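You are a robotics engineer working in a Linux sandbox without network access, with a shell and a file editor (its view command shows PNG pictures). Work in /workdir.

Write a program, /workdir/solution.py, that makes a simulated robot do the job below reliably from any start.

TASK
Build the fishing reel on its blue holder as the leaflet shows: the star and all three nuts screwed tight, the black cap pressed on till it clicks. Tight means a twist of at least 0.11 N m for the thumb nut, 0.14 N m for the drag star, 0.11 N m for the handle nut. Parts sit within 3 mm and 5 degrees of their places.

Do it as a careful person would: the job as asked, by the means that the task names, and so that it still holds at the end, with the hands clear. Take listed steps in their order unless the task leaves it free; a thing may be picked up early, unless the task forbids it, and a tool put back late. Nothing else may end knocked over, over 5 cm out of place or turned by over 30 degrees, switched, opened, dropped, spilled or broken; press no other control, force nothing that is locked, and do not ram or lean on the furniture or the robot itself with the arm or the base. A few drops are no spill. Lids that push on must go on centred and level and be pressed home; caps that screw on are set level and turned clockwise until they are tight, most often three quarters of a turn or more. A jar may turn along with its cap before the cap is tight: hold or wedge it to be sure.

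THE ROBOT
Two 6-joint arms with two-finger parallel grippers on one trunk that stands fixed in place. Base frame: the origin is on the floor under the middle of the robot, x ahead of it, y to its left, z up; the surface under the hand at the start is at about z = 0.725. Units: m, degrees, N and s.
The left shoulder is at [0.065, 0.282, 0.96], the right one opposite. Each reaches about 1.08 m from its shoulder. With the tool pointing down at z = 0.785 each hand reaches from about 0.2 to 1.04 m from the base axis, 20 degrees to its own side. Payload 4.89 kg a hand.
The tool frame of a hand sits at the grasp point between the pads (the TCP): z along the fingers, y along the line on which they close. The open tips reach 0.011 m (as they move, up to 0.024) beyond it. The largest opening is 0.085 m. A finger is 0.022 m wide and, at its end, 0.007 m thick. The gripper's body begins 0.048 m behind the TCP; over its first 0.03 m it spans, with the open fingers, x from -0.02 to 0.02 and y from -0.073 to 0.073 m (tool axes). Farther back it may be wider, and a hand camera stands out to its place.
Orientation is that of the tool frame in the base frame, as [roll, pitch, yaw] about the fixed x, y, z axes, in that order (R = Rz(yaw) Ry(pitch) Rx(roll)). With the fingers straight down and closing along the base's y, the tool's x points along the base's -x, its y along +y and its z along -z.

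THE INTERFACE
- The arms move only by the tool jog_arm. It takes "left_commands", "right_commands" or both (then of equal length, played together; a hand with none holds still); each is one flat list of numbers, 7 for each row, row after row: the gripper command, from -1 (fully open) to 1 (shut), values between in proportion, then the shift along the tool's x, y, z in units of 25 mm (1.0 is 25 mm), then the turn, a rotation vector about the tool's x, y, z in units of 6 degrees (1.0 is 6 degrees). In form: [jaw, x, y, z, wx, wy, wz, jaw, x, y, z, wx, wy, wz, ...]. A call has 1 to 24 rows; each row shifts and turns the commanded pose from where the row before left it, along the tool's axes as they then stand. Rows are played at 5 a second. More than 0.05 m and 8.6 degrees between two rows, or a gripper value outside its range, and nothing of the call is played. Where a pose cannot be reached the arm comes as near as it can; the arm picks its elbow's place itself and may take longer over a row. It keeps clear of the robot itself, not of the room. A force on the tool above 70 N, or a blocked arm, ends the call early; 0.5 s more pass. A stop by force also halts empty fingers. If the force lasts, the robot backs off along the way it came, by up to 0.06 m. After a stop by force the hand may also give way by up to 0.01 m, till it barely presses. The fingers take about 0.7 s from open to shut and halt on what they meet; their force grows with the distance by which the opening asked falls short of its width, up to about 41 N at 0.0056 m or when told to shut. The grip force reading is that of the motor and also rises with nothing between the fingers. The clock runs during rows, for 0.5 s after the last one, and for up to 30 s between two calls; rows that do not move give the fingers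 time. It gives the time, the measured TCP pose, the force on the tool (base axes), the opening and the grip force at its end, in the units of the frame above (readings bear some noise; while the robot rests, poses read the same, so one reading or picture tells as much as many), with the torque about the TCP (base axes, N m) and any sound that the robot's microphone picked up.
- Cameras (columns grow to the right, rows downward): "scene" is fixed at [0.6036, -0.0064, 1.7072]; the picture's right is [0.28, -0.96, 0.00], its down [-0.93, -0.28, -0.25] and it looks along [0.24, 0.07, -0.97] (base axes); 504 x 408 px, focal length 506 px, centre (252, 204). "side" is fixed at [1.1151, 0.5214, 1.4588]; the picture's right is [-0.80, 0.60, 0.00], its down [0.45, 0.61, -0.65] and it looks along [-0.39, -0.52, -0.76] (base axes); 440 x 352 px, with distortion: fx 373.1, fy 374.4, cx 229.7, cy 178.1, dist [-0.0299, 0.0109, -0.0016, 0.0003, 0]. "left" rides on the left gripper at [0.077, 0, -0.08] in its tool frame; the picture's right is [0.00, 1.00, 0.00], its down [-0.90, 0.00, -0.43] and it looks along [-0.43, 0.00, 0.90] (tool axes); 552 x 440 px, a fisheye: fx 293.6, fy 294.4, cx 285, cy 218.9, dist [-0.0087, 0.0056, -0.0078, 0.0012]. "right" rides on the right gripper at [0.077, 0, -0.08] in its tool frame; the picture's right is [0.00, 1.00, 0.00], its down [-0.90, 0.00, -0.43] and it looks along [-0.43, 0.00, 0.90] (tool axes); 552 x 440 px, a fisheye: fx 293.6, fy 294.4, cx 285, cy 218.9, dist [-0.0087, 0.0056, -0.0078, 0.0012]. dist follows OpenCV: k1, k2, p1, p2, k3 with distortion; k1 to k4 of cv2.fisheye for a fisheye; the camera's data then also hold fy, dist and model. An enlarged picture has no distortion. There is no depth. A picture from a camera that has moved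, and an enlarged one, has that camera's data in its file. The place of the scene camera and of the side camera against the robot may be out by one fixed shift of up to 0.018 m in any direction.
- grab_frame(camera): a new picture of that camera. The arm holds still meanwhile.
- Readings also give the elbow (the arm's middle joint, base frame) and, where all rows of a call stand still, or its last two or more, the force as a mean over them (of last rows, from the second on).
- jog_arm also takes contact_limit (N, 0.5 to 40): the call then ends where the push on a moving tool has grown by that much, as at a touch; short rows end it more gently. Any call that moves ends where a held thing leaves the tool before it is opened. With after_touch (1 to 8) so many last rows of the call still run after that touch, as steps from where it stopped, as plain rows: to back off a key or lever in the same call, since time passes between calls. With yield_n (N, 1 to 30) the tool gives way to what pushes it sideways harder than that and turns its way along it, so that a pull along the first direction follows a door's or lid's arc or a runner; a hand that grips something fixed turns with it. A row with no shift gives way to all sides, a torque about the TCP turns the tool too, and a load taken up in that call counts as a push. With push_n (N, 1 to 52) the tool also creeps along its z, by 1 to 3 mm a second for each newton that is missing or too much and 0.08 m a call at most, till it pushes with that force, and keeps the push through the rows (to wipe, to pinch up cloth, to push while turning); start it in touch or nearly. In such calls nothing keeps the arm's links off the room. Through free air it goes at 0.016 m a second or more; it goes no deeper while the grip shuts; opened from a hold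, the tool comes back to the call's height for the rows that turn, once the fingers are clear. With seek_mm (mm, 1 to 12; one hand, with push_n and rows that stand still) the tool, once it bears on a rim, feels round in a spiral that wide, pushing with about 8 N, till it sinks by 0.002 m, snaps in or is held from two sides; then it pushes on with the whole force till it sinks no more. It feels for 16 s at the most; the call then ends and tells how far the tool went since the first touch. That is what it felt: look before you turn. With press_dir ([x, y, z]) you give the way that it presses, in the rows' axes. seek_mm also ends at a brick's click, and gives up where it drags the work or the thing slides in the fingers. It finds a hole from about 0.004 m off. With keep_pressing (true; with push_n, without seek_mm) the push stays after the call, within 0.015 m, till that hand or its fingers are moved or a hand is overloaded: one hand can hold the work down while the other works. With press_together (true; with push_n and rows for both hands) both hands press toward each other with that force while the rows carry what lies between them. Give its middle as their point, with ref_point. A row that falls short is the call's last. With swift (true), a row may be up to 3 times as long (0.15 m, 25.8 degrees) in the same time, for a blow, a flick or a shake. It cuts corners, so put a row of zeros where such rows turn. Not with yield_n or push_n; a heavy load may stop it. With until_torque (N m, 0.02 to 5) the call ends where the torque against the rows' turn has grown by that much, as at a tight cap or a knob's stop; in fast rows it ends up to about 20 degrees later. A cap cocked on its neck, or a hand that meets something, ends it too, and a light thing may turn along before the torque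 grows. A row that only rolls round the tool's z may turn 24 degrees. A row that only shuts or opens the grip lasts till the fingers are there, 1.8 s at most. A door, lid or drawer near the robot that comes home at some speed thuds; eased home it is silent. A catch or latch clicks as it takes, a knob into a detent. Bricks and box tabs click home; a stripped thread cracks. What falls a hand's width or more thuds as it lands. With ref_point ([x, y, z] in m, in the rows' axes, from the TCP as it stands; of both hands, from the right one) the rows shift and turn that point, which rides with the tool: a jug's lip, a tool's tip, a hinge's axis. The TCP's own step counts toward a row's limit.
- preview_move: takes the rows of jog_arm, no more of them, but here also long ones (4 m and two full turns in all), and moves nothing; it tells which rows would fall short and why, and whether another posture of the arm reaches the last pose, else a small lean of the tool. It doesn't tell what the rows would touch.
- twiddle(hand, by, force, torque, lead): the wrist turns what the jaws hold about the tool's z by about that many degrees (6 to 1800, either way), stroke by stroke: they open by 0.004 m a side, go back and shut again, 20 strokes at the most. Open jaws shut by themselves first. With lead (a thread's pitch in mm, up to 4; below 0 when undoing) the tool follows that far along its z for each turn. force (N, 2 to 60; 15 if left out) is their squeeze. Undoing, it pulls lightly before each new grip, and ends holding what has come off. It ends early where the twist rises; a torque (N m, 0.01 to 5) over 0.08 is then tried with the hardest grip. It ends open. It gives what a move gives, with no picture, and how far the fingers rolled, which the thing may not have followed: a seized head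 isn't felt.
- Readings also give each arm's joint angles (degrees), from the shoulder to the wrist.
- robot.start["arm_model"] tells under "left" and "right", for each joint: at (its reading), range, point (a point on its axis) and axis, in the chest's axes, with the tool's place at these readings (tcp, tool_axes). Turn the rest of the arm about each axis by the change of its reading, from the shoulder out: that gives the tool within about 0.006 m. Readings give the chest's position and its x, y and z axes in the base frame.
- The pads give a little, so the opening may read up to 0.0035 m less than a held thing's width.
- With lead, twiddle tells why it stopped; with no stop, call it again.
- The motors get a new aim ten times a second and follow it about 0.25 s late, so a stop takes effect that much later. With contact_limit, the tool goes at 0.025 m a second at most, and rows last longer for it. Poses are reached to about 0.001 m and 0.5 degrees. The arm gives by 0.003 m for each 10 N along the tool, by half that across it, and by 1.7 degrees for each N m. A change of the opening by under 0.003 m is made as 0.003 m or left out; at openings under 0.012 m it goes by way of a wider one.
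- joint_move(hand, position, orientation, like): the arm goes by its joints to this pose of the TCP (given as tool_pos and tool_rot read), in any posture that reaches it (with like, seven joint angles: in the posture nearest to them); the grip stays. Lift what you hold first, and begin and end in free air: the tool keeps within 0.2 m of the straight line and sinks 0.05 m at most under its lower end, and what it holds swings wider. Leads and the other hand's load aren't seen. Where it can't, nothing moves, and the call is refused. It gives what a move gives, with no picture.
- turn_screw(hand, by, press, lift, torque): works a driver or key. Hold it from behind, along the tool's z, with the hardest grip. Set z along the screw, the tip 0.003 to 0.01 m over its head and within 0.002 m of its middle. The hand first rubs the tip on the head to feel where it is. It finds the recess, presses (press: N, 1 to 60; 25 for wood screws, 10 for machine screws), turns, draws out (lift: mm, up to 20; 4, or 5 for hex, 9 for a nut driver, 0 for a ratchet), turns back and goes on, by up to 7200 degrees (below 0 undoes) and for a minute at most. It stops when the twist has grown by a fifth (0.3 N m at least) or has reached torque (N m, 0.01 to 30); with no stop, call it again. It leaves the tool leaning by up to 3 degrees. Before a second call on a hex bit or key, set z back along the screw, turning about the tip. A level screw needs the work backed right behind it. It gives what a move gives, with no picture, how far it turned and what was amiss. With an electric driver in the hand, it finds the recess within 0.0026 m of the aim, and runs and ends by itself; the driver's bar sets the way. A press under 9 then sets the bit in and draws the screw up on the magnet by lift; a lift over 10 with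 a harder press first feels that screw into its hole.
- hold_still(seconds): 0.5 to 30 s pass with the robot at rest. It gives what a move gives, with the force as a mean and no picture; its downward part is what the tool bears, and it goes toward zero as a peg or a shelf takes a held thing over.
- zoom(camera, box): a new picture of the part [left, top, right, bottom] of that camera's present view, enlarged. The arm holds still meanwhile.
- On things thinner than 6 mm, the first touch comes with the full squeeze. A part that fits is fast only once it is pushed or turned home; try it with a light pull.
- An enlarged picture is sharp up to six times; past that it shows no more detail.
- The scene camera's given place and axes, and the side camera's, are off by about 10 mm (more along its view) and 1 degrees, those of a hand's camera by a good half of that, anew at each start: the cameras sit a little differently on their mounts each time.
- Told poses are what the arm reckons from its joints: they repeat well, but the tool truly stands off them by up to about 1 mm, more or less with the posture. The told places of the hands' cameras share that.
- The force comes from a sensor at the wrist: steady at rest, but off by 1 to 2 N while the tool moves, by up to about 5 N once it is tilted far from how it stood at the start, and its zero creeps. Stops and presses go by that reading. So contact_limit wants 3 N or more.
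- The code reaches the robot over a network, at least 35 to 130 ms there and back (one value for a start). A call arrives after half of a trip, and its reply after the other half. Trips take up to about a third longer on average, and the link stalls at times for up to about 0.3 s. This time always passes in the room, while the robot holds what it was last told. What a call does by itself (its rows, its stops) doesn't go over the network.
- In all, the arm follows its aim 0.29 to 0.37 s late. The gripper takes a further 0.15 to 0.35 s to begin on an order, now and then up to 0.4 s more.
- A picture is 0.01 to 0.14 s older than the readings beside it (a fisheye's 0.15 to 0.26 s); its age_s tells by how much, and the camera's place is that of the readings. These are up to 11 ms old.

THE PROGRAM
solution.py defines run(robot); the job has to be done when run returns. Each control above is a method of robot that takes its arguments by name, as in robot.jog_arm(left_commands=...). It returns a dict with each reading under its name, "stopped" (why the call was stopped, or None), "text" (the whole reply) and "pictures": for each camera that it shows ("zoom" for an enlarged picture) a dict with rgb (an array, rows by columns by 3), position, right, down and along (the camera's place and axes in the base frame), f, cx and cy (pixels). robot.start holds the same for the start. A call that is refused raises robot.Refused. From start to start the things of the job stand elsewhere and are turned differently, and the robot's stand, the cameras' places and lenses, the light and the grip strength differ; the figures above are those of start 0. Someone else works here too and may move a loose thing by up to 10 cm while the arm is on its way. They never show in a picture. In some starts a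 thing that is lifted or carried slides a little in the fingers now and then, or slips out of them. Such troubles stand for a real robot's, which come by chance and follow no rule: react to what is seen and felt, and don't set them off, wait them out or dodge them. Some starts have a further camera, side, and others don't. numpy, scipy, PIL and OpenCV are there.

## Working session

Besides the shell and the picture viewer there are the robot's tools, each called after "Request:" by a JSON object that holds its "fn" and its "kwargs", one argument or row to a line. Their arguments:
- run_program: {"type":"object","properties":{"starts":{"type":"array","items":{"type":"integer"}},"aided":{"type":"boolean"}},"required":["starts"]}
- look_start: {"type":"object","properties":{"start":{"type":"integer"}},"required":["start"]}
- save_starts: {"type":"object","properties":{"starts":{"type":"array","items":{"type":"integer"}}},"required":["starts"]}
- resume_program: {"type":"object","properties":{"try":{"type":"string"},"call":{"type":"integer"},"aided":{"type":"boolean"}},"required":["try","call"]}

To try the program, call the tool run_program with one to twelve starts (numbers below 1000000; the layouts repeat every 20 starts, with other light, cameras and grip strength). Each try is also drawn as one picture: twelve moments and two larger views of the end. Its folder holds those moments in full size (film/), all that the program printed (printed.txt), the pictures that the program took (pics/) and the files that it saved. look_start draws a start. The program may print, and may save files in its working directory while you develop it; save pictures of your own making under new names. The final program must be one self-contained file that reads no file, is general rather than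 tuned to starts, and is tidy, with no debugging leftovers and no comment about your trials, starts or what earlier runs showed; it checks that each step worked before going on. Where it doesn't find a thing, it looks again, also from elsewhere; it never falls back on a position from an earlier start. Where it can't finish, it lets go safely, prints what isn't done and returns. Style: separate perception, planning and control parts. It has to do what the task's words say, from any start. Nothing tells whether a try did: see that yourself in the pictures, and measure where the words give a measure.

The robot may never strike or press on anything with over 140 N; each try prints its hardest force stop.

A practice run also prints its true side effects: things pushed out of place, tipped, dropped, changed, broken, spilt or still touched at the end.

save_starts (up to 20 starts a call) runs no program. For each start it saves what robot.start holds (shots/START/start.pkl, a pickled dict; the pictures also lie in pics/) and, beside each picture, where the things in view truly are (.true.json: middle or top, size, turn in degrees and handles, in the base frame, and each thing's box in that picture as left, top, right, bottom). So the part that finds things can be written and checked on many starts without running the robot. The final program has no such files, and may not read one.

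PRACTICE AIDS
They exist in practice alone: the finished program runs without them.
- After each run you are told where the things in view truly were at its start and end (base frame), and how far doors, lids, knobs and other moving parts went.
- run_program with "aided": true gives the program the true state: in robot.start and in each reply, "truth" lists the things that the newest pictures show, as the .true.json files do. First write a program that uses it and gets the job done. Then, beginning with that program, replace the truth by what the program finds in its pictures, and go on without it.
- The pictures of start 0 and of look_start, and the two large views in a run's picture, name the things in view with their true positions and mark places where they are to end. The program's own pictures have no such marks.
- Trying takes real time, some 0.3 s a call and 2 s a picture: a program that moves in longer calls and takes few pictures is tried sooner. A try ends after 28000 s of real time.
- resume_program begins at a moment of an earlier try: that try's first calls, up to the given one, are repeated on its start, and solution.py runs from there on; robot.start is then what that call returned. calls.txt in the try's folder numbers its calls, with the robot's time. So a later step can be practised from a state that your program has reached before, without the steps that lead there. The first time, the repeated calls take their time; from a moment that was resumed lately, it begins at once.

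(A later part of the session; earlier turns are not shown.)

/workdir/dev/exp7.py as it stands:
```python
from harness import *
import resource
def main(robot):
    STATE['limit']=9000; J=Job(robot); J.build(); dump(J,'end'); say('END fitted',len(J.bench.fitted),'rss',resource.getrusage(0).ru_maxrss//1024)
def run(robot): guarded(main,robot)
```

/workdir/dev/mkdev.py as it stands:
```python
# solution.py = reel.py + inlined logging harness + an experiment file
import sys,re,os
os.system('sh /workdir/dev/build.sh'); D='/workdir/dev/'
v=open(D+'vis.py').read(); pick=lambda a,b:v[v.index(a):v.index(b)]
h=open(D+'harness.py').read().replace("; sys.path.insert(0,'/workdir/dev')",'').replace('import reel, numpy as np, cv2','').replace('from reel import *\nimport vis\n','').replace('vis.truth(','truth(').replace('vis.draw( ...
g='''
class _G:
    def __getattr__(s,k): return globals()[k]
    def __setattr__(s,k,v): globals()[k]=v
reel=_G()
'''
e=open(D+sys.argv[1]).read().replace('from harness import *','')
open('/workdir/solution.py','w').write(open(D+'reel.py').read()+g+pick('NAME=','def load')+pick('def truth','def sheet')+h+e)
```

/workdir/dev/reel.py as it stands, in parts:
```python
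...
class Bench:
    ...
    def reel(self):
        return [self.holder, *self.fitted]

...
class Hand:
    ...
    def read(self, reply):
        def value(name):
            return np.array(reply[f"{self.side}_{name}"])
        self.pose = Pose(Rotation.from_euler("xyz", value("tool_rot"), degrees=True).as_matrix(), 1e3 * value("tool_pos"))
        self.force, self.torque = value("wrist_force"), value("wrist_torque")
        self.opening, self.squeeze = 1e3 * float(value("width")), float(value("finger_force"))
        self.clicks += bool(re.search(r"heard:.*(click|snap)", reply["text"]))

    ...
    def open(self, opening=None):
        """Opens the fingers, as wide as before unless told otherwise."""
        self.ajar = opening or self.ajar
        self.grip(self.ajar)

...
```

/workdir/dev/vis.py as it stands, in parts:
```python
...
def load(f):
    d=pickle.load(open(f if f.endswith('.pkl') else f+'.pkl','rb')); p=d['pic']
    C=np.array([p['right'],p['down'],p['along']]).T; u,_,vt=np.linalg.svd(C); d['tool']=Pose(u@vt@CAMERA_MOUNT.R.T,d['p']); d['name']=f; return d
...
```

```bash
cd /workdir/dev; cat ../src/70_job.py
```

```text
# ----------------------------------------------------------------------------
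# The job
# ----------------------------------------------------------------------------

ATTEMPTS = 9
SURE = 0.45          # the share of a part's edges that must be seen to believe a fit
GRIPPED = (0.8, 0.8, 0.15, 0.3, 0.3, 2.0)
CARRIED = (0.3, 0.3, 0.3, 0.3, 0.3, 1.0)
ON_SHAFT = (0.5, 0.5, 2.0, 0.3, 0.3, 10.0)


@dataclass
class Load:
    """A part in a hand: the tool's pose in the part's frame, and where the part came from."""
    hand: Hand
    part: Part
    grasp: Pose
    origin: Pose

    def follow(self):
        self.part.body = self.part.body.at(self.hand.pose @ self.grasp.inverse())

    def skin(self):
        return np.r_[self.hand.skin(), self.grasp.inverse()(self.part.body.shape.skin)]


class Job:
    def __init__(self, robot):
        self.hands = {side: Hand(robot, side) for side in SIDES}
        self.overhead = Overhead(robot)
        self.bench = Bench(placed(800.0, 0.0, BOARD_Z))
        self.load, self.sought = None, self.bench.holder

    # -- getting about

    def go(self, hand, goal):
        relief = self.bench.relief()
        hand.travel(cleared(hand.side, goal, hand.skin(), relief), hand.skin(), relief)

    def park(self, *but):
        """Takes the hands out of the way, the lower one first."""
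        for hand in sorted(self.hands.values(), key=lambda hand: hand.pose.p[2]):
            home = Pose(tool_axes(0, 0), (430.0, 430.0 * SIDES[hand.side], 1000.0))
            if hand.side not in but and np.linalg.norm(hand.pose.p - home.p) > 10:
                self.go(hand, home)

    def call(self, side, opening):
        self.park(side)
        self.hands[side].open(opening)
        return self.hands[side]

    def let_go(self, hand):
        self.load = None
        hand.open()
        self.rise(hand)

    def rise(self, hand):
        hand.move(cleared(hand.side, hand.aim.raised(10), hand.skin(), self.bench.relief()), 25.0)

    # -- finding things

    def calibrate(self, hand):
        """Finds how the hand's camera sits on its mount, and with it the holder's place."""
        holder, sightings = self.bench.holder.body, []
        guess = holder.pose
        for pose in calibration_poses(hand.side, holder.middle):
            self.go(hand, pose)
            view = hand.look(holder.at(guess).corners, (45.0, 18.0, 12.0)[min(len(sightings), 2)])
            support, seen = fit_holder(view, guess if sightings else find_holder(view, guess.p, 130.0))
            if support > SURE:
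                sightings.append((view.camera @ hand.mount.inverse(), view.camera.inverse() @ seen))
                hand.mount, guess, miss = fit_mount(sightings, holder)
        if len(sightings) < 4 or miss > 0.5:
            raise Trouble(f"the {hand.side} camera could not be set by the holder")
        return guess

    def scan(self):
        self.park()
        centre = self.bench.board.pose.p[:2]
        return self.overhead.scan(centre - (215, 440), centre + (200, 440))

    def prepare(self):
        """Finds the holder, sets the three cameras by it, and finds the parts."""
        self.park()
        self.bench = Bench(find_holder(self.overhead.glance(), np.array([800.0, 0.0]), 400.0))
        left, right = (self.calibrate(self.call(side, 85.0)) for side in SIDES)
        holder = left.toward(right, 0.5)
        self.bench = Bench(placed(*holder.p[:2], BOARD_Z, holder.yaw))
        view = self.scan()
        _, camera = fit_camera(view, self.bench.board)
        self.overhead.camera = camera @ view.camera.inverse() @ self.overhead.camera
        view.camera = camera
        self.bench.survey(view)
        if self.bench.missing():
            self.search(LEAFLET[0], holder.p)

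    def look_twice(self, hand, tool, part, margin):
        views, bench = [], self.bench
        others = [] if part is bench.holder else bench.bodies(part)
        points = np.concatenate([p.body.corners for p in bench.reel]) if part is bench.holder else part.body.corners
        for pose in viewpoints(hand.side, tool, hand.mount, hand.skin(), part.body, others, bench.relief()):
            self.go(hand, pose)
            views.append(hand.look(points, margin))
        return views

    def sight(self, hand, step, tool):
        """Measures the reel from above the tool pose in which the hand is going to work on it."""
        views = self.look_twice(hand, tool.raised(step.entry - step.seat + 20), self.bench.holder, 4.0)
        if self.bench.measure_reel(views, step) < 0.3:
            raise Trouble("the holder is not where it was")

    def locate(self, hand, part, tool):
        views = self.look_twice(hand, tool.raised(part.body.shape.height), part, 14.0)
        support, body = track(views, part.body, self.bench.bodies(part), RESTING, (8, 8, 13))
        if support < SURE - 0.1 * (part.body.pose.tilt > FALLEN):
            raise Lost(f"the {part.kind} is not where it was")
        part.body = body.at(body.pose.raised(max(0.0, -self.bench.ground.gap(body.corners))) if body.shape.height < THIN else body.pose)

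    def glimpse(self, hand, part, doubt, spans):
        """Measures a part that is right before the hand, as far as it is in sight."""
        view = hand.look(part.body.corners, max(spans) + 2.0)
        support, body = track([view], part.body, self.bench.bodies(part), doubt, spans)
        within_reach = hand.held is None or body.corners[:, 2].max() > hand.pose(hand.skin())[:, 2].min()
        if support > SURE and within_reach:
            part.body = body

    def examine(self, part, foot, span):
        """Measures a part that may lie any way up around a point; tells whether it is there."""
        bench, shape = self.bench, part.body.shape
        side, tool = plan_overlook(foot + 0.6 * shape.radius * UP, 125 + 1.5 * (shape.radius + span), bench.relief())
        part.body = Body(shape, placed(*foot))
        views = self.look_twice(self.call(side, 85.0), tool, part, span + shape.radius / 2)
        support, part.body = fit_anyhow(views, part.kind, foot, bench.around(foot, part), span)
        failures = sum(np.linalg.norm(pose.p - part.body.middle) < shape.radius + 25 for pose in part.shunned)
        borne = bench.relief(part).widened(3).gap(part.body.pose(shape.skin)) < 5.0
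        return borne and support - 0.04 * failures > (0.37 if shape.radius > 40 else 0.54)

    def on_its_shaft(self, part, step):
        """Looks whether a lost part has dropped on its own shaft."""
        bench, seat = self.bench, self.bench.seat(step)
        part.body = part.body.at(seat.raised(step.proud))
        side, tool = plan_overlook(seat.p, 170.0, bench.relief())
        views = self.look_twice(self.call(side, 85.0), tool, part, 30.0)
        support, part.body = track(views, part.body, bench.bodies(), ON_SHAFT, (2, 2, 45))
        return support > 0.54 and part.body.pose.p[2] > seat.p[2] - 1.2

    def places_to_look(self, kind, survey, near):
        """Where a missing part may lie and how far from there: as the view from above has it, then as the hands' do."""
        bench, radius = self.bench, SHAPES[kind].radius
        yield from product(islice(bench.suspects(kind, survey, survey.changes(bench.backdrop)), 3), [radius / 2 + 4])
        yield from product(islice(bench.suspects(kind, survey, bench.unexplained(survey)), 2), [radius / 2 + 4])
        if radius < 20:
            top = bench.holder.body.pose.p
            yield np.array([*top[:2], bench.relief().without_posts().under(top + (0, 25, 0))]), 34.0
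        cells = bench.board.pose([(x, y, 0.0) for x in (-110, 70) for y in (-280, -90, 90, 280)])
        for cell in sorted(cells, key=lambda cell: np.linalg.norm(cell - near)):
            side, tool = plan_overlook(cell, 330.0, bench.relief())
            hand = self.call(side, 85.0)
            self.go(hand, tool)
            survey = Survey(hand.look(cell + at_height(circle(130.0), 0.0), 0.0), bench.board)
            yield from product(islice(bench.suspects(kind, survey, bench.unexplained(survey)), 1), [radius / 2 + 4])

    def search(self, step, near):
        """Finds the part that is lost, and any other that is no longer where it was."""
        bench, survey = self.bench, Survey(self.scan(), self.bench.board)
        bench.loose = [part for part in bench.loose if part is not self.sought]
        bench.forget_strays(survey)
        at_reel = np.linalg.norm((near - bench.seat(step).p)[:2]) < 25
        for kind in bench.missing():
            part = Part(kind, Body(SHAPES[kind], Pose()), self.sought.shunned if kind == self.sought.kind else [])
            places = islice(self.places_to_look(kind, survey, near), None if kind == step.kind else 2)
            if (at_reel and kind == step.kind and self.on_its_shaft(part, step)
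                    or any(self.examine(part, foot, span) for foot, span in places)):
                bench.add(part)
            at_reel = False

    # -- carrying a part

    def take(self, hand, part, carry):
        """Grips a part and measures how it lies in the fingers."""
        tool, origin = part.body.pose @ carry.grasp, part.body.pose
        above = origin @ carry.grasp.raised(carry.lead)
        start = cleared(hand.side, above, hand.skin(), self.bench.relief(), 5.0)
        flush = part.body.shape.height < THIN and tool(hand.skin())[:, 2].min() > origin.p[2] - 0.5
        self.go(hand, start.raised(6))
        hand.settle(start)
        way = line(hand.side, start, above, 5.0) + line(hand.side, above, tool.raised(-2.5 * flush), 5.0)
        part.shunned.append(tool)
        if hand.play(way, contact_limit=6.0) and hand.pose.p[2] > tool.p[2] + 1.5:
            raise Lost(f"the fingers met something beside the {part.kind}")
        hand.shut_on(carry.width)
        part.shunned.pop()
        if flush:
            hand.relax()
        self.glimpse(hand, part, GRIPPED, (4, 4, 0))
        self.load = Load(hand, part, part.body.pose.inverse() @ hand.pose, origin)

    def check_grasp(self, span=11.0):
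        """Measures the part in the fingers anew, as it may have slid up or down."""
        load = self.load
        load.hand.rest()
        load.follow()
        self.glimpse(load.hand, load.part, CARRIED, (0.5, 0.5, span))
        load.grasp = load.part.body.pose.inverse() @ load.hand.pose

    def lift(self):
        """Draws the load straight up off its peg or shaft; lets go of it if it is fast."""
        hand, part = self.load.hand, self.load.part
        height = max(18.0, 3.0 - self.bench.relief(part).gap(part.body.pose(part.body.shape.skin)))
        if hand.move(hand.aim.raised(height), 3.0, contact_limit=7.0):
            self.load.follow()
            self.let_go(hand)
            raise Trouble(f"the {part.kind} does not come free")

    def bring(self, goal):
        """Lifts the load and carries it to just above whatever stands at a goal."""
        hand, relief, skin = self.load.hand, self.bench.relief(self.load.part), self.load.skin()
        self.lift()
        hand.travel(cleared(hand.side, goal @ self.load.grasp, skin, relief, 12.0), skin, relief)
        self.check_grasp()

    def set_down(self, goal):
        hand = self.load.hand
        self.bring(goal)
        tool = goal @ self.load.grasp
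        hand.settle(tool.raised(max(6.0, self.load.part.body.pose.p[2] - goal.p[2] - 8)))
        hand.lower(tool.p[2] - 2.0, 5.0)
        self.load.follow()
        self.let_go(hand)

    def descend(self, step, goal):
        """Lowers the load on its shaft as far as it goes; tells whether that is far enough."""
        hand, part = self.load.hand, self.load.part
        for _ in range(4):
            tool = goal @ self.load.grasp
            _, drop = fit_in(tool(skin_at(hand.held, True)), self.bench.relief(part), 0.0, step.drop)
            met = hand.lower(tool.p[2] + (drop or -1.5), 6.0)
            self.check_grasp()
            if part.body.pose.p[2] - goal.p[2] < max(drop, step.proud) + 2.0:
                return True
            if met and not hand.feel_round(part.body.pose.p, 7.0):
                break
        return False

    def insert(self, step, goal):
        hand, part = self.load.hand, self.load.part
        for _ in range(3):
            self.bring(goal)
            if part.kind not in PERIODS or step.twist:
                goal = placed(*goal.p, part.body.pose.yaw)
            tool, entry = goal @ self.load.grasp, step.entry - step.seat + 2.5
            hand.settle(tool.raised(part.body.pose.p[2] - goal.p[2] - 8))
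            if hand.pose.p[2] > tool.p[2] + entry + 10 and not hand.lower(tool.p[2] + entry + 8, 6.0):
                hand.settle(tool.raised(entry))
            if self.descend(step, goal):
                return goal
        raise Trouble(f"the {part.kind} does not go down its shaft")

    # -- the steps

    def fetch(self, part, step, planner):
        """Measures a part and takes it as a planner has it; returns its goal, or None if it is in its place."""
        self.sought = part
        carry = planner(self.bench, part, step)
        if carry:
            hand = self.call(carry.side, carry.width + PLAY)
            if planner is plan_fitting:
                self.sight(hand, step, carry.goal @ carry.grasp)
            self.locate(hand, part, part.body.pose @ carry.grasp)
            if self.bench.in_place(part, step):
                return None
            carry = planner(self.bench, part, step, [hand.side])
            if not carry:
                raise Trouble(f"the {part.kind} lies otherwise than was thought")
            self.take(hand, part, carry)
            return carry.goal
        part.shunned.append(part.body.pose)
        raise Lost(f"the {part.kind} cannot be taken as it lies")

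    def relay(self, part):
        """Moves a part to a better place on the board, or turns it over there."""
        goal = self.fetch(part, next(step for step in LEAFLET if step.kind == part.kind), plan_relay)
        if goal:
            turned = max(self.load.origin.tilt, goal.tilt) > FALLEN or goal.tilt > 1
            self.set_down(goal)
            if turned and not self.examine(part, np.array([*part.body.middle[:2], BOARD_Z]), part.body.shape.radius / 2 + 6):
                raise Lost(f"the {part.kind} has not stayed where it was put")

    def place(self, step):
        """Takes a part of the step's kind to its place on the reel."""
        bench = self.bench
        part = min((part for part in bench.loose if part.kind == step.kind), default=None,
                   key=lambda part: np.linalg.norm(part.body.pose.p - bench.seat(step).p))
        if part is None:
            raise Lost(f"no {step.kind} is in sight")
        for _ in range(4):
            if bench.in_place(part, step) or plan_fitting(bench, part, step):
                break
            self.relay(part)
        goal = not bench.in_place(part, step) and self.fetch(part, step, plan_fitting)
        if goal:
            hand, goal = self.load.hand, self.insert(step, goal)
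            self.load, part.body = None, part.body.at(goal.raised(step.proud))
            hand.open()
            self.glimpse(hand, part, ON_SHAFT, (1, 1, 12))
            self.rise(hand)
        if not bench.in_place(part, step):
            raise Trouble(f"the {part.kind} does not sit in its place")
        bench.loose.remove(part)
        bench.fitted.append(part)
        part.body = part.body.at(placed(*bench.seat(step).p, part.body.pose.yaw).raised(step.proud))

    def screw(self, step):
        """Turns the last part down its thread, stroke by stroke, until it is tight."""
        bench, part, site = self.bench, self.bench.fitted[-1], TURNING_SITES[step.kind]
        strokes = plan_strokes(site, bench.seat(step), bench.relief(part))
        hand = self.call(strokes.side, site.width + PLAY)
        self.sight(hand, step, strokes.next(part, bench.seat(step))[0])
        seat = bench.seat(step)
        tool, span = strokes.next(part, seat)
        self.go(hand, tool.raised(10))
        zero, tight = hand.twist(), 0
        for _ in range(int(4500 / (strokes.span - 30 * (part.kind in PERIODS)))):
            hand.settle(tool)
            self.glimpse(hand, part, ON_SHAFT, (1, 1, 6))
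            zero = 0.7 * zero + 0.3 * hand.torque[2]
            hand.grip(0.0)
            if hand.opening < 0.7 * site.width:
                bench.fitted.remove(part)
                raise Lost(f"the {part.kind} is not on its thread")
            hand.move(hand.aim.raised(-1.5))
            reached = hand.stroke(seat.p, span, min(20.0, 500 / site.width), zero + 1.3 * step.twist, tight > 0)
            tight = tight + 1 if reached else 0
            part.body = part.body.at(part.body.pose.swung(seat.p, hand.pose.yaw - tool.yaw))
            hand.open()
            if tight == 2:
                break
            tool, span = strokes.next(part, seat)
            hand.swing(seat.p, swing_between(hand.side, hand.aim, tool), 23.0)
        self.glimpse(hand, part, ON_SHAFT, (1, 1, 6))
        self.rise(hand)
        if tight < 2 or part.body.pose.p[2] > seat.p[2] + 2.0:
            raise Trouble(f"the {part.kind} is not tight on its seat")

    def press(self, step):
        """Presses the last part home with the finger tips."""
        bench, part = self.bench, self.bench.fitted[-1]
        side, tool = plan_touch(part.body.pose((0.0, 0.0, part.body.shape.height)), bench.relief(part))
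        hand = self.call(side, 25.0)
        hand.grip(0.0)
        self.go(hand, tool.raised(12))
        hand.settle(tool.raised(5))
        if hand.lower(tool.p[2] - 5, 5.0):
            hand.press(step.push)
        self.rise(hand)
        part.body = part.body.at(placed(*bench.seat(step).p))

    def do(self, number, step):
        clicks = sum(hand.clicks for hand in self.hands.values())
        for part in self.bench.loose if number == 0 else []:
            if hemmed_in(self.bench, part):
                self.relay(part)
        if len(self.bench.fitted) == number:
            self.place(step)
        if step.twist:
            self.screw(step)
        if step.push:
            self.press(step)
            if clicks == sum(hand.clicks for hand in self.hands.values()):
                raise Trouble(f"the {step.kind} has not clicked")

    def free_hands(self):
        """Puts back what is held, and takes the hands out of the way."""
        if self.load and self.load.hand.held:
            with suppress(Trouble):
                self.check_grasp(40.0)
                self.set_down(self.load.origin)
        for hand in self.hands.values():
            if hand.held or hand.pose.p[2] < 950:
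                self.let_go(hand)
                hand.move(pulled_in(hand.side, hand.aim.raised(max(0.0, 870 - hand.aim.p[2]))))
        self.park()

    def persist(self, number, step):
        trouble, in_vain = None, 0
        for _ in range(ATTEMPTS):
            try:
                if trouble:
                    near = self.load.hand.pose.p if self.load else self.sought.body.pose.p
                    self.free_hands()
                    if isinstance(trouble, Lost):
                        self.search(step, near)
                        in_vain += all(part.kind != step.kind for part in self.bench.loose)
                return self.do(number, step)
            except Trouble as error:
                trouble = error
                print(f"Step {number + 1}, {step.kind}: {trouble}")
                if in_vain == 2:
                    break
        raise trouble

    def build(self):
        done = 0
        try:
            self.prepare()
            for step in LEAFLET:
                self.persist(done, step)
                done += 1
        except Trouble as trouble:
            print(f"Stopped: {trouble}.  Not done: {', '.join(step.kind for step in LEAFLET[done:])}.")
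        with suppress(Trouble):
            self.free_hands()


def run(robot):
    Job(robot).build()
```

```bash
cd /workdir/dev; cat t_fake.py; python3 mkdev.py exp7.py; python3 - <<'E'
import re,ast
src=open('/workdir/dev/reel.py').read()
full=open('/workdir/solution.py').read()
def names(s):
    t=ast.parse(s); n=[]
    for x in t.body:
        if isinstance(x,(ast.FunctionDef,ast.ClassDef)): n.append(x.name)
        elif isinstance(x,ast.Assign):
            for tg in x.targets:
                for y in ast.walk(tg):
                    if isinstance(y,ast.Name) and isinstance(y.ctx,ast.Store): n.append(y.id)
        elif isinstance(x,(ast.Import,ast.ImportFrom)):
            n+= [a.asname or a.name for a in x.names]
    return set(n)
print(names(src)&names(full[len(src):]))
import builtins
print(names(full[len(src):])&set(dir(builtins)))
E
```

```text
# kinematic dry run: no pictures, perfect perception
from t_plan import *
import reel, traceback
class Fake:
    class Refused(Exception): pass
    def __init__(s,sn):
        s.start=pickle.load(open(f'/workdir/shots/{sn}/start.pkl','rb')); s.n=0; s.t=0; s.turned=0; s.ct=0
        s.P={k:Pose(Rotation.from_euler('xyz',s.start[k+'_tool_rot'],degrees=True).as_matrix(),1e3*np.array(s.start[k+'_tool_pos'])) for k in SIDES}; s.w={k:85 for k in SIDES}; s.J=None; s.worst={}
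    def jog_arm(s,**k):
        side='left' if 'left_commands' in k else 'right'; rows=np.reshape(k[side+'_commands'],(-1,7)); assert 1<=len(rows)<=24; s.n+=1; s.t+=0.2*len(rows)+0.6
        pt=np.array(k.get('ref_point',[0,0,0]))*1e3; stop=None; text=''; h=s.J.hands[side]; F=0
        fr=[f.name for f in traceback.extract_stack()]; rel=s.J.bench.relief(s.J.load.part if s.J.load else s.J.sought if 'take' in fr else s.J.bench.fitted[-1] if s.J.bench.fitted and ('screw' in fr or 'press' in fr) else None)
        for r in rows:
            R=Rotation.from_rotvec(r[4:]*6,degrees=True).as_matrix(); d=pt+r[1:4]*25-R@pt
            pure=np.abs(r[1:6]).max()<1e-6
            if np.linalg.norm(d)>50 or np.linalg.norm(r[4:])*6>(24 if pure else 8.6): raise s.Refused(f'row {r}')
            s.P[side]=T=s.P[side]@Pose(R,d); res,roll=stretch(side,T)
            if res<1 or abs(roll)>172: print('  limit',fr[-6:-2],res,roll)
            g=rel.gap(T(hand_skin(round(s.w[side]),round(s.w[side]))))
            if g<-0.5 and 'open' not in fr and 'press' not in fr: key=(len(s.J.bench.fitted),*fr[-6:-3]); s.worst[key]=min(s.worst.get(key,0),round(g,1))
            if 'until_torque' in k:
                s.turned+=np.linalg.norm(r[4:])*6; s.ct+=.2
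                if s.turned>2170: stop='asked'; s.k=getattr(s,'k',0)+1; s.turned=2165 if s.k%3 else 0; break
        s.w[side]=w=85*(1-r[0])/2; sq=0
        grip='shut_on' in fr or fr[-5:-3]==['screw','grip']
        if grip: s.hw=(TURNING_SITES[s.J.bench.fitted[-1].kind] if 'screw' in fr else SITES[s.J.sought.kind][0]).width
        if w<1 and 'press' not in fr and (grip or h.held or 'screw' in fr): s.w[side]=s.hw; sq=34
        if 'press' in fr and 'lower' in fr: stop='asked'; text='heard: snap'
        if 'screw' in fr and stop: p=s.J.bench.fitted[-1]; p.body=p.body.at(placed(*p.body.pose.p[:2],737+LEAFLET[len(s.J.bench.fitted)-1].seat,p.body.pose.yaw))
        o=dict(stopped=stop,text=text); T=s.P[side]
        o.update({f'{side}_tool_pos':T.p/1e3,f'{side}_tool_rot':Rotation.from_matrix(T.R).as_euler('xyz',degrees=True),f'{side}_wrist_force':[0,0,0],f'{side}_wrist_torque':[0,0,0],f'{side}_width':s.w[side]/1e3,f'{side}_finger_force':sq}); return o
reel.Hand.look=lambda s,*a:s.rest(); reel.track=lambda v,b,*a:(0.9,b); reel.refine=lambda v,b,*a:(0.9,b)
def twist(h):
    h.k=getattr(h,'k',0)+1; return 0*(traceback.extract_stack()[-2].line.startswith('if'))
reel.Hand.twist=twist
for sn in map(int,sys.argv[1:]):
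    r=Fake(sn); J=r.J=Job(r); t=time.process_time()
    def prep(): J.park(); J.bench=bench(sn)
    J.prepare=prep; J.build(); print(sn,'calls',r.n,'sim',round(r.t),'contact',round(r.ct),'cpu',round(time.process_time()-t),'fitted',len(J.bench.fitted),r.worst)
{'track', 'run'}
set()
```

```bash
cd /workdir/dev; cat ../src/50_plan.py
```

```text
# ----------------------------------------------------------------------------
# Planning
# ----------------------------------------------------------------------------

SIDES = {"left": 1, "right": -1}
ROLL_LIMIT = 162.0
LEANS = (0, 3, -3, 6, 9, 12, 18, 24, 30, 36)
STEEP_LEANS = (*LEANS, 42, 48, 54, 60)
PLAY = 9.0           # how much wider than a part the fingers open
THIN = 3.0
FALLEN = 32.0        # the tilt beyond which a part has to be set upright first


def arm_base(side):
    return np.array([60.0, 420.0 * SIDES[side], 960.0])


def wrist_of(side, tool):
    """The middle one of the wrist's joints, the direction to it from the first, and that of the arm, all from the shoulder."""
    z = tool.R[:, 2]
    wrist = tool.p - 242 * z - arm_base(side)
    bearing = np.arctan2(wrist[1], wrist[0]) + np.arcsin(SIDES[side] * 134 / max(np.hypot(*wrist[:2]), 134))
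    ahead = np.array([np.cos(bearing), np.sin(bearing), 0.0])
    return wrist, unit(np.array([-z[2] * ahead[0], -z[2] * ahead[1], z @ ahead])), ahead


def stretch(side, tool):
    """How much further the arm could stretch at a tool pose, and the angle of its last joint there."""
    wrist, link, ahead = wrist_of(side, tool)
    end = wrist - 100 * link
    return 817 - np.hypot(end @ ahead, end[2]), np.degrees(np.arctan2(link @ tool.R[:, 1], -link @ tool.R[:, 0]))


def arm_points(side, tool, skin):
    """A skin at a tool pose, and the underside of the wrist, which gets low when the tool leans."""
    wrist, link, ahead = wrist_of(side, tool)
    joints = arm_base(side) + wrist - 100 * link + np.outer((0, 65, 130), SIDES[side] * np.cross(UP, ahead))
    return np.r_[tool(skin), (joints[:, None] + 40 * FACES[:36:4] - 46 * UP).reshape(-1, 3)]


def strain(side, *tools):
    """A cost for postures near the arm's limits; infinite beyond them."""
    reserves, rolls = np.array([stretch(side, tool) for tool in tools]).T
    reserve, roll = reserves.min(), np.abs(rolls).max()
    return np.inf if reserve < 4 or roll > ROLL_LIMIT else max(0.0, 1 - reserve / 25) + 3 / (reserve + 15) + roll / 400


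def pulled_in(side, tool):
    """The nearest pose at the same height that the arm reaches."""
    while stretch(side, tool)[0] < 4:
        tool = tool.shifted(2 * unit((arm_base(side) - tool.p) * (1, 1, 0)))
    return tool


def swing_between(side, start, goal):
    """The turn about the upright from one pose to another, the way round that keeps the last joint in its range."""
    q = Rotation.from_matrix(goal.R @ start.R.T).as_quat()
    rolled = stretch(side, start)[1] - stretch(side, goal)[1]
    return rolled + wrap(np.degrees(2 * np.arctan2(q[2], q[3])) - rolled)


def line(side, start, goal, step, finer=1):
    """Evenly spaced poses from after start up to goal."""
    yaw = swing_between(side, start, goal)
    rest = Rotation.from_matrix(start.R.T @ turn(UP, -yaw) @ goal.R).as_rotvec(degrees=True)
    count = finer * int(1 + max(np.linalg.norm(goal.p - start.p) / step, np.hypot(yaw, np.linalg.norm(rest)) / 8.0))
    return [Pose(turn(UP, yaw * t) @ start.R @ Rotation.from_rotvec(rest * t, degrees=True).as_matrix(),
                 start.p + t * (goal.p - start.p)) for t in np.arange(1, count + 1) / count]


@lru_cache(maxsize=None)
def hand_skin(opening, shutting_to):
    """The gripper's surface in the tool frame, as deep as its fingers get while they shut."""
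    points = SIDEWAYS(hand_shape(opening).skin)
    points = points[(points[:, 2] > -130) | (np.arange(len(points)) % 5 == 0)]
    return points + UP * (tip_depth(shutting_to) - tip_depth(opening))


@lru_cache(maxsize=None)
def skin_at(width, holding):
    """The gripper's surface around a part of some width, and also that of the shut fingers where it is holding it."""
    ajar, shut = hand_skin(round(width + PLAY), round(width)), hand_skin(round(width), round(width))
    return np.r_[ajar, shut[shut[:, 2] > -30]] if holding else ajar


def route(side, start, goal, skin, relief, loaded, clearance=10.0):
    """Poses from start to goal, over whatever is in the way; a load is carried low and slowly."""
    wide, finer = relief.widened(7), 4
    level = goal.raised(min(0.0, start.p[2] - goal.p[2])) if loaded else goal
    poses = [start] + line(side, start, level, 22.0 if loaded else 40.0, finer)
    for _ in range(2):
        needs = np.array([pose.p[2] + max(0.0, clearance - wide.gap(arm_points(side, pose, skin))) for pose in poses])
        needs = np.array([needs[max(0, i - finer):i + finer + 1].max() for i in range(len(poses))])
        needs = np.minimum(np.maximum.accumulate(needs), np.maximum.accumulate(needs[::-1])[::-1])
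        poses = [pulled_in(side, pose.raised(z - pose.p[2])) for pose, z in zip(poses, needs)]
    corners = [start] + poses[::finer] + [goal]
    return [pose for a, b in zip(corners, corners[1:]) for pose in line(side, a, b, 45.0)]


def cleared(side, tool, skin, relief, clearance=10.0):
    """A pose raised until it is clear of everything."""
    return pulled_in(side, tool.raised(max(0.0, clearance - relief.widened(7).gap(arm_points(side, tool, skin)))))


def viewpoints(side, tool, mount, skin, body, others, relief):
    """Two poses, rolled from the given one, from which the hand's camera sees most of a body."""
    found = []
    for roll in (0, 60, -60, 120, -120):
        pose = cleared(side, tool @ placed(yaw=roll), skin, relief)
        if abs(stretch(side, tool)[1] + roll) < ROLL_LIMIT:
            eye, marks = (pose @ mount).p, body.pose(body.shape.skin[::1 + len(body.shape.skin) // 60])
            hidden = np.any([other.hides(marks, eye, 0.0) for other in others], axis=0).mean()
            found.append((hidden + abs(roll) / 300 + (pose.p[2] - tool.p[2]) / 300, pose))
    return [pose for _, pose in sorted(found, key=lambda pair: pair[0])[1::-1]]


def calibration_poses(side, target):
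    """Tool poses from which the hand's camera sees the holder from several sides and distances."""
    bearing = np.degrees(np.arctan2(*(target - arm_base(side))[1::-1]))
    poses = []
    for swing, extra, roll, distance in ((0, 0, 0, 200), (0, 0, -90, 140), (0, 0, 0, 140), (0, 0, 90, 140), (0, 25, 0, 140),
                                         (35, 12, 0, 160), (-35, 12, 0, 160)):
        for lean in range(0, 40, 3):
            R = tool_axes(bearing + swing, lean + extra) @ turn(UP, roll)
            if stretch(side, Pose(R, target - distance * R[:, 2]))[0] > 20:
                poses.append(Pose(R, target - distance * R[:, 2]))
                break
    return poses


def grasp_at(site, heading, lean, shift=0.0):
    """The tool's pose in a part's frame, with the lowest corner of the pads at the site's `tips`."""
    side = 1 if lean >= 0 else -1
    corner = turn(UP, heading) @ (shift - side * 11 * (1 - abs(lean) / 50), 0, 0) + (*site.at, site.tips)
    R = tool_axes(heading, lean)
    return Pose(R, corner - R @ (11 * side, 0, tip_depth(site.width)))


def least_hold(site):
    """How much of a wall the pads must cover; for a thin part the finger tips feel their way down."""
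    wall = site.top - site.low
    return -0.6 if wall < THIN else 4.5


def spare_height(site, lean, shift):
    """How much higher than usual the pads may sit and still hold."""
    behind, slope = 11 * (1 - abs(lean) / 50) - np.sign(lean) * shift, np.tan(np.radians(abs(lean)))
    lost = behind * slope if behind >= 0 else -behind / slope
    return site.top - site.tips - lost - least_hold(site)


@dataclass
class Carry:
    """How a part is to be taken from where it lies to `goal`; the hand comes the last `lead` along the part's axis."""
    cost: float
    side: str
    width: float
    grasp: Pose
    goal: Pose
    lead: float = 0.0


def fit_in(points, relief, least, most):
    """The cost of a lack of room for the hand, and by how much it has to stay higher."""
    options = []
    for room, cost in ((0, 1.2), (2, 0.4), (5, 0.0)):
        rise = max(least, 0.4 - relief.widened(room).gap(points))
        options.append((cost + 0.12 * rise if rise <= most else np.inf, rise))
        if rise > most:
            break
    return min(options)


def grasps(part, here, sides, leans):
    """For each way of holding the hand, the plainest first: its cost and the free grasps with theirs."""
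    pose, there = part.body.pose, here.with_bodies([part.body])
    ways = [(site.cost + abs(lean) / 20 + abs(shift) / 15, side, site, lean, shift)
            for side, site, lean, shift in product(sides, SITES[part.kind], leans, (0, 6, -6))
            if shift == 0 or abs(lean) < 10 and part.kind not in PERIODS]
    for base, side, site, lean, shift in sorted(ways, key=lambda way: way[0]):
        found = []
        for heading in site.headings:
            grasp = grasp_at(site, heading, lean, shift)
            tool = pose @ grasp
            cost = base + strain(side, tool, tool.raised(60))
            cost += sum(np.linalg.norm(tool.p - bad.p) < 15 and angle_between(tool, bad) < 18 for bad in part.shunned)
            if cost < np.inf:
                least = max(0.0, 0.4 - there.gap(tool(skin_at(site.width, False))))
                points = arm_points(side, tool, skin_at(site.width, True))
                cramped, rise = fit_in(points, here, least, spare_height(site, lean, shift))
                if cramped < np.inf:
                    found.append((cost + cramped, grasp.raised(rise)))
        yield base, side, site, sorted(found, key=lambda pair: pair[0])


def cost_of_taking(part, here):
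    least = np.inf
    for base, _, _, options in grasps(part, here, SIDES, STEEP_LEANS):
        if base > least:
            break
        least = min([least] + [cost for cost, _ in options])
    return least


def carries(part, goal, period, max_drop, here, sides, leans):
    """The better ways to take a part to `goal`, or to that turned by a multiple of `period`; best first.

    `here` is the relief without the part.
    """
    headroom = here.under(goal(part.body.shape.skin)).max() + 14 - goal.p[2]
    found, least = [], np.inf
    for base, side, site, options in grasps(part, here, sides, leans):
        if base > least or part.body.pose.tilt > FALLEN:
            break
        for (cost, grasp), yaw in product(options if period > 10 else options[:1], np.arange(0, 360, period)):
            place = goal @ placed(yaw=yaw)
            cost += strain(side, place @ grasp, (place @ grasp).raised(headroom))
            if cost < np.inf:
                cramped, _ = fit_in(arm_points(side, place @ grasp, skin_at(site.width, True)), here, 0.0, max_drop)
                rolled = abs(stretch(side, place @ grasp)[1] - stretch(side, part.body.pose @ grasp)[1])
                if cramped < np.inf:
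                    found.append(Carry(cost + 0.5 * cramped + rolled / 900, side, site.width, grasp, place, site.top - site.tips + 4))
                    least = min(least, found[-1].cost)
    return sorted(found, key=lambda carry: carry.cost)


def plan_fitting(bench, part, step, sides=SIDES):
    """The best way to take a part straight to its seat, if there is one."""
    period = 10.0 if step.twist else PERIODS.get(part.kind, 10.0)
    return next(iter(carries(part, bench.seat(step), period, step.drop, bench.relief(part), sides, LEANS)), None)


def free_spots(part, board, here):
    """Places on the board with room for a part; the roomiest and nearest first."""
    room = cv2.distanceTransform(np.uint8(here.heights == BOARD_Z), cv2.DIST_L2, 3)[::10, ::10]
    places = np.moveaxis(np.indices(room.shape), 0, -1) * 10 + Relief.ORIGIN
    radius = part.body.shape.radius
    worth = (np.minimum(room, radius + 35) - 0.2 * np.maximum(places[..., 0] - board.p[0] + 60, 0)
             - 0.05 * np.linalg.norm(places - part.body.pose.p[:2], axis=-1))
    free = room > radius + 4
    while free.any():
        place = places[free][np.argmax(worth[free])]
        free &= np.linalg.norm(places - place, axis=-1) > 50
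        yield placed(*place, BOARD_Z)


def spare_shift(site, grasp, along):
    """How far a grasp may be shifted along a direction of the part's frame and still hold."""
    shifts, length = np.arange(0.0, 30.0, 0.25), site.top - site.low
    wall = site.frame(np.linspace((*site.at, site.low), (*site.at, site.top), 40))
    x, _, z = np.moveaxis(grasp.inverse()(wall - shifts[:, None, None] * along), -1, 0)
    held = length * np.mean((np.abs(x) < 11) & (np.abs(z - tip_depth(site.width) + 18) < 18), 1)
    return shifts[held > max(least_hold(site), 0.3 * length)].max(initial=-1.0)


def grasps_all_round(part, here, sides):
    """The free grasps on a part that lies any way up, each after its cost, hand and site."""
    pose, there = part.body.pose, here.with_bodies([part.body])
    if part.kind not in PERIODS:
        pose = pose @ placed(yaw=np.degrees(np.arctan2(pose.R[2, 1], pose.R[2, 0])))
    for site in SITES[part.kind] + SPARE_SITES.get(part.kind, []):
        for heading, lean in product((heading for heading in site.headings if heading % 15 == 0), range(-180, 180, 6)):
            R = tool_axes(heading, lean)
            tool = pose @ site.frame @ Pose(R, (*site.at, (site.low + site.top) / 2) - (tip_depth(site.width) - 9) * R[:, 2])
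            if tool.tilt < 112 or abs(tool.R[2, 1]) > (0.7 if part.kind in PERIODS else 0.3):
                continue
            for side in sides:
                cost = site.cost + strain(side, tool, tool.raised(60)) + (180 - tool.tilt) / 90 + 2 * abs(tool.R[2, 1])
                if cost < np.inf:
                    least = max(0.0, 0.4 - there.gap(tool(skin_at(site.width, False))))
                    most = spare_shift(site, pose.inverse() @ tool, pose.R[2])
                    cramped, rise = fit_in(arm_points(side, tool, skin_at(site.width, True)), here, least, most)
                    if cramped < np.inf:
                        yield cost + 0.5 * cramped, side, site, part.body.pose.inverse() @ tool.raised(rise)


def way_up(kind, R):
    """0 for a part that stands, 1 for one on its side and 2 for one upside down."""
    return int(round(Pose(R).tilt / 90)) % (2 if kind in REVERSIBLE else 3)


def ways_to_set_down(kind, grasp):
    """Orientations in which a held part can be let go, each after its cost; it may be left to tip on its foot."""
    shape, across = SHAPES[kind], grasp.R[:, 1]
    tipping = np.degrees(np.arctan2(np.linalg.norm(shape.blocks[0].outline, axis=1).min(), shape.centre[2]))
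    ways = [(8 * share ** 2, turn(across, end + share * tipping))
            for share in (0, 0.2, -0.2, 0.4, -0.4) for end in (0, 180)[:1 + (kind in REVERSIBLE)]]
    if kind in PERIODS:
        others = [pose.R for pose in ways_to_lie(kind)]
    elif abs(across[2]) > 0.9:
        others = [turn((1, 0, 0), 90.0) @ turn(UP, roll) for roll in range(0, 360, 15)]
    else:
        others = [turn(across, angle) for angle in (90, -90, 180)]
    return ways + [(0.0, R) for R in others if way_up(kind, R)]


def turnovers(part, here, board, holds, way):
    """Carries, the best first, that leave a part on the board in a given way up."""
    shape, ends, found = part.body.shape, [], []
    for cost, side, site, grasp in holds:
        for extra, R in ways_to_set_down(part.kind, grasp):
            lean = 180 - Pose(R @ grasp.R).tilt
            if way_up(part.kind, R) == way and lean < 72:
                skin, floor = skin_at(site.width, True), np.min(shape.corners @ R[2])
                rise = max(0.0, 0.6 + floor - np.min(grasp(skin) @ R[2]))
                held = grasp.shifted(rise * R[2])
                if rise <= spare_shift(site, grasp, R[2]) and here.gap((part.body.pose @ held)(skin)) > 0.2:
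                    rest = Pose(R, (*-(R @ shape.middle)[:2], -floor))
                    ends.append((cost + extra + (lean / 55) ** 2 + 0.06 * rise, side, site, held, rest))
    spots = list(islice(free_spots(part, board, here), 6))
    for cost, side, site, grasp, rest in sorted(ends, key=lambda end: end[0])[:50]:
        for (rank, spot), yaw in product(enumerate(spots), range(0, 360, 20)):
            goal = spot @ placed(yaw=yaw) @ rest
            swung = abs(swing_between(side, part.body.pose @ grasp, goal @ grasp))
            found.append(Carry(cost + strain(side, goal @ grasp) + 0.05 * rank + swung / 600, side, site.width, grasp, goal))
    things = Relief(np.where(here.heights > BOARD_Z, here.heights, TABLE_Z)).widened(5)
    for carry in takewhile(lambda carry: carry.cost < np.inf, sorted(found, key=lambda carry: carry.cost)):
        side, first, last = carry.side, part.body.pose @ carry.grasp, carry.goal @ carry.grasp
        points = arm_points(side, last, skin_at(carry.width, True))
        if (min(here.gap(points), things.gap(points) - 3) > 0.2
                and strain(side, *line(side, first.raised(50), last.raised(50), 45.0)) < np.inf):
            yield carry


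def plan_righting(bench, part, sides=SIDES, ways=3):
    """A carry that stands a fallen part up, or else one after which it is nearer to that."""
    here = bench.relief(part)
    holds = list(grasps_all_round(part, here, sides))
    for way in range(ways):
        tried, plans = [], []
        for carry in turnovers(part, here, bench.board.pose, holds, way):
            if way == 0:
                return carry
            if all(turned_by(part.kind, carry.goal, goal) > 40 for goal in tried):
                tried.append(carry.goal)
                body, part.body = part.body, part.body.at(carry.goal)
                sequel, part.body = plan_righting(bench, part, SIDES, way), body
                plans += [replace(carry, cost=carry.cost + sequel.cost)] if sequel else []
                if len(plans) == 3 or len(tried) == 8:
                    break
        if plans:
            return min(plans, key=lambda carry: carry.cost)
    return None


def plan_relay(bench, part, step, sides=SIDES):
    """A way to a place on the board from which a part can be taken to its seat, or at least a step toward that."""
    here, period = bench.relief(part), 10.0 if step.twist else PERIODS.get(part.kind, 10.0)
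    for spot in islice(free_spots(part, bench.board.pose, here), 5):
        tried = []
        for carry in carries(part, spot, 10.0, 3.0, here, sides, STEEP_LEANS):
            if all(abs(wrap(carry.goal.yaw - yaw, period)) > 40 for yaw in tried):
                tried.append(carry.goal.yaw)
                if carries(Part(part.kind, part.body.at(carry.goal)), bench.seat(step), period, step.drop, here, SIDES, LEANS):
                    return carry
    return plan_righting(bench, part, sides)


def hemmed_in(bench, part):
    """Whether the growing reel would make a part hard to take."""
    if np.linalg.norm(part.body.pose.p - bench.holder.body.pose.p) > 150:
        return False
    later = cost_of_taking(part, bench.relief_before(part))
    return later > 1.5 and later > cost_of_taking(part, bench.relief(part)) + 0.3


@dataclass
class Strokes:
    """How a nut is turned: the hand grips at the heading `first` and turns clockwise by `span`."""
    side: str
    site: Site
    lean: float
    first: float
    span: float

    def next(self, part, seat):
        """The tool's pose for the next grip, across two points of a star, and the turn that is left from there."""
        late = (self.first - part.body.pose.yaw) % PERIODS.get(part.kind, 1e-3)
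        return placed(*seat.p) @ grasp_at(self.site, self.first - late, self.lean), self.span - late


def plan_strokes(site, seat, relief):
    """The longest turn that either hand can give a nut on its way down to `seat`."""
    found = []
    for side, lean in product(SIDES, range(0, 31, 3)):
        free = []
        for heading in range(-180, 180, 5):
            tool = placed(*seat.p) @ grasp_at(site, heading, lean)
            if strain(side, tool, tool.raised(30)) < np.inf and relief.gap(tool(skin_at(site.width, True))) > 0:
                free.append((stretch(side, tool)[1], heading))
        free.sort()
        for i, (_, first) in enumerate(free):
            run = takewhile(lambda pair: wrap(first - 5 * pair[0] - pair[1][1]) == 0, enumerate(free[i:]))
            found.append(Strokes(side, site, lean, first, 5.0 * (len(list(run)) - 1)))
    if not found:
        raise Trouble("there is no room to turn the nut")
    return max(found, key=lambda strokes: strokes.span - 2 * strokes.lean)


def plan_touch(point, relief):
    """The hand and the tool pose with which the shut finger tips best come down on a point."""
    found = []
    for side, lean, heading in product(SIDES, range(0, 31, 3), range(-90, 91, 10)):
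        R = tool_axes(heading, lean)
        tool = Pose(R, point - R @ (11.0 * (lean > 0), 0.0, tip_depth(0)))
        if relief.widened(2).gap(tool(hand_skin(0, 0))) > 2.0:
            found.append((strain(side, tool, tool.raised(40)) + lean / 10, side, tool))
    cost, side, tool = min(found, key=lambda option: option[0], default=(np.inf, None, None))
    if cost == np.inf:
        raise Trouble("there is no room for the fingers")
    return side, tool


def plan_overlook(point, distance, relief):
    """The hand and the tool pose from which a hand's camera sees a point from about a distance."""
    found = []
    for side, lean, heading in product(SIDES, range(0, 41, 10), range(-60, 61, 30)):
        R = tool_axes(heading, lean)
        wanted = Pose(R, point - (Pose(R) @ CAMERA_MOUNT)((0.0, -20.0, distance)))
        tool = cleared(side, wanted, hand_skin(85, 85), relief)
        found.append((strain(side, tool) + lean / 50 + np.linalg.norm(tool.p - wanted.p) / 50, side, tool))
    return min(found, key=lambda option: option[0])[1:]
```

```bash
mkdir -p /tmp/smoke && cd /tmp/smoke && python3 - <<'E'
import runpy,pickle
g=runpy.run_path('/workdir/solution.py')
class R:
    class Refused(Exception): pass
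    start=pickle.load(open('/workdir/shots/6/start.pkl','rb'))
    def jog_arm(s,**k): return dict(s.start,stopped=None,text='x')
    def grab_frame(s,**k): return s.start
g['say']('hello'); g['log']('x')
g['run'](R())
E
head -c 1500 log.txt
```

```text
[0 t0 0s] hello
[1 t0 0s] Stopped: the right arm did not get there: out of reach.  Not done: spool, plate, ratchet, pinion, gear, carbon washer, steel washer, carbon washer, steel washer, sleeve, cover, thumb nut, thumb nut, cap, star, crank, handle nut.
[2 t0 0s] END fitted 0 rss 141
                                                                                                                                                                                                                                                                                                                                                                                                                                                                                                                                                                                                                                                                                                                                                                                                                                                                                                                                                                                                                                                                                                                                                                                                                                                                                                                                                                                                                                                                                                                                                                                                                                                                                                                                                                                                                                                                                                                                   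                                                                                                                                                                                                                                                                                                                                                                                                                                                                                                                                                                                                                                                                 
## hello
x
   1 t0 +0s r jog9 p[591.1 -234.4 1021.7] r[180.0 0.0 180.0] F[0.0 0.0 0.0] T[0.0 0.0 0.0] w85.3 g0  x
## Stopped: the right arm did not get there: out of reach.  Not done: spool, plate, ratchet, pinion, gear, carbon washer, steel washer, carbon washer, steel washer, sleeve, cover, thumb nut, thumb nut, cap, star, crank, handle nut.
   2 t0 +0s r jog9 p[591.1 -234.4 1021.7] r[180.0 0.0 180.0] F[0.0 0.0 0.0] T[0.0 0.0 0.0] w85.3 g0  x
## END fitted 0 rss 141
```

```bash
cd /workdir; ls; d=$(ls -d tries 2>/dev/null || ls -d */ | head -20); ls -d */020* */021* 2>/dev/null | head -30; for f in $(ls -d */020*); do echo $f $(stat -c '%y' $f/log.txt $f/printed.txt 2>/dev/null| cut -c9-19) $(grep -h "DO" $f/log.txt | tail -1); done; nproc; free -m
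```

```text
dev
pics
runs
shots
solution.py
src
src_bak_ctx4
src_bak_ctx5
src_bak_ctx6
start0
tmp
runs/020_start40
runs/020_start42
runs/020_start44
runs/020_start45
runs/020_start47
runs/020_start49
runs/020_start51
runs/020_start54
runs/020_start57
runs/020_start59
runs/021_start61
runs/021_start63
runs/021_start66
runs/021_start68
runs/021_start70
runs/021_start72
runs/021_start73
runs/021_start74
runs/021_start75
runs/021_start76
runs/020_start40 31 07:04:39 31 07:04:39 log('## DO',number,step.kind,'call',STATE['n'],f'real {time.time()-T0:.0f}'); dump(J,f"{STATE['n']:04d}_{number}"); return _do(J,number,step)
runs/020_start42 31 07:04:25 31 07:04:25 log('## DO',number,step.kind,'call',STATE['n'],f'real {time.time()-T0:.0f}'); dump(J,f"{STATE['n']:04d}_{number}"); return _do(J,number,step)
runs/020_start44 31 07:04:47 31 07:04:47 log('## DO',number,step.kind,'call',STATE['n'],f'real {time.time()-T0:.0f}'); dump(J,f"{STATE['n']:04d}_{number}"); return _do(J,number,step)
runs/020_start45 31 07:05:11 31 07:05:11 log('## DO',number,step.kind,'call',STATE['n'],f'real {time.time()-T0:.0f}'); dump(J,f"{STATE['n']:04d}_{number}"); return _do(J,number,step)
runs/020_start47 31 06:10:56 31 06:10:56 ## DO 14 star call 1180 real 5672
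runs/020_start49 31 07:04:19 31 07:04:19 log('## DO',number,step.kind,'call',STATE['n'],f'real {time.time()-T0:.0f}'); dump(J,f"{STATE['n']:04d}_{number}"); return _do(J,number,step)
runs/020_start51 31 06:28:34 31 06:28:34 ## DO 14 star call 1572 real 6798
runs/020_start54 31 04:44:59 31 04:44:59 ## DO 0 spool call 337 real 639
runs/020_start57 31 07:04:23 31 07:04:23 log('## DO',number,step.kind,'call',STATE['n'],f'real {time.time()-T0:.0f}'); dump(J,f"{STATE['n']:04d}_{number}"); return _do(J,number,step)
runs/020_start59 31 07:04:39 31 07:04:39 log('## DO',number,step.kind,'call',STATE['n'],f'real {time.time()-T0:.0f}'); dump(J,f"{STATE['n']:04d}_{number}"); return _do(J,number,step)
2
               total        used        free      shared  buff/cache   available
Mem:            3984         378        3478          13         391        3606
Swap:              0           0           0
```

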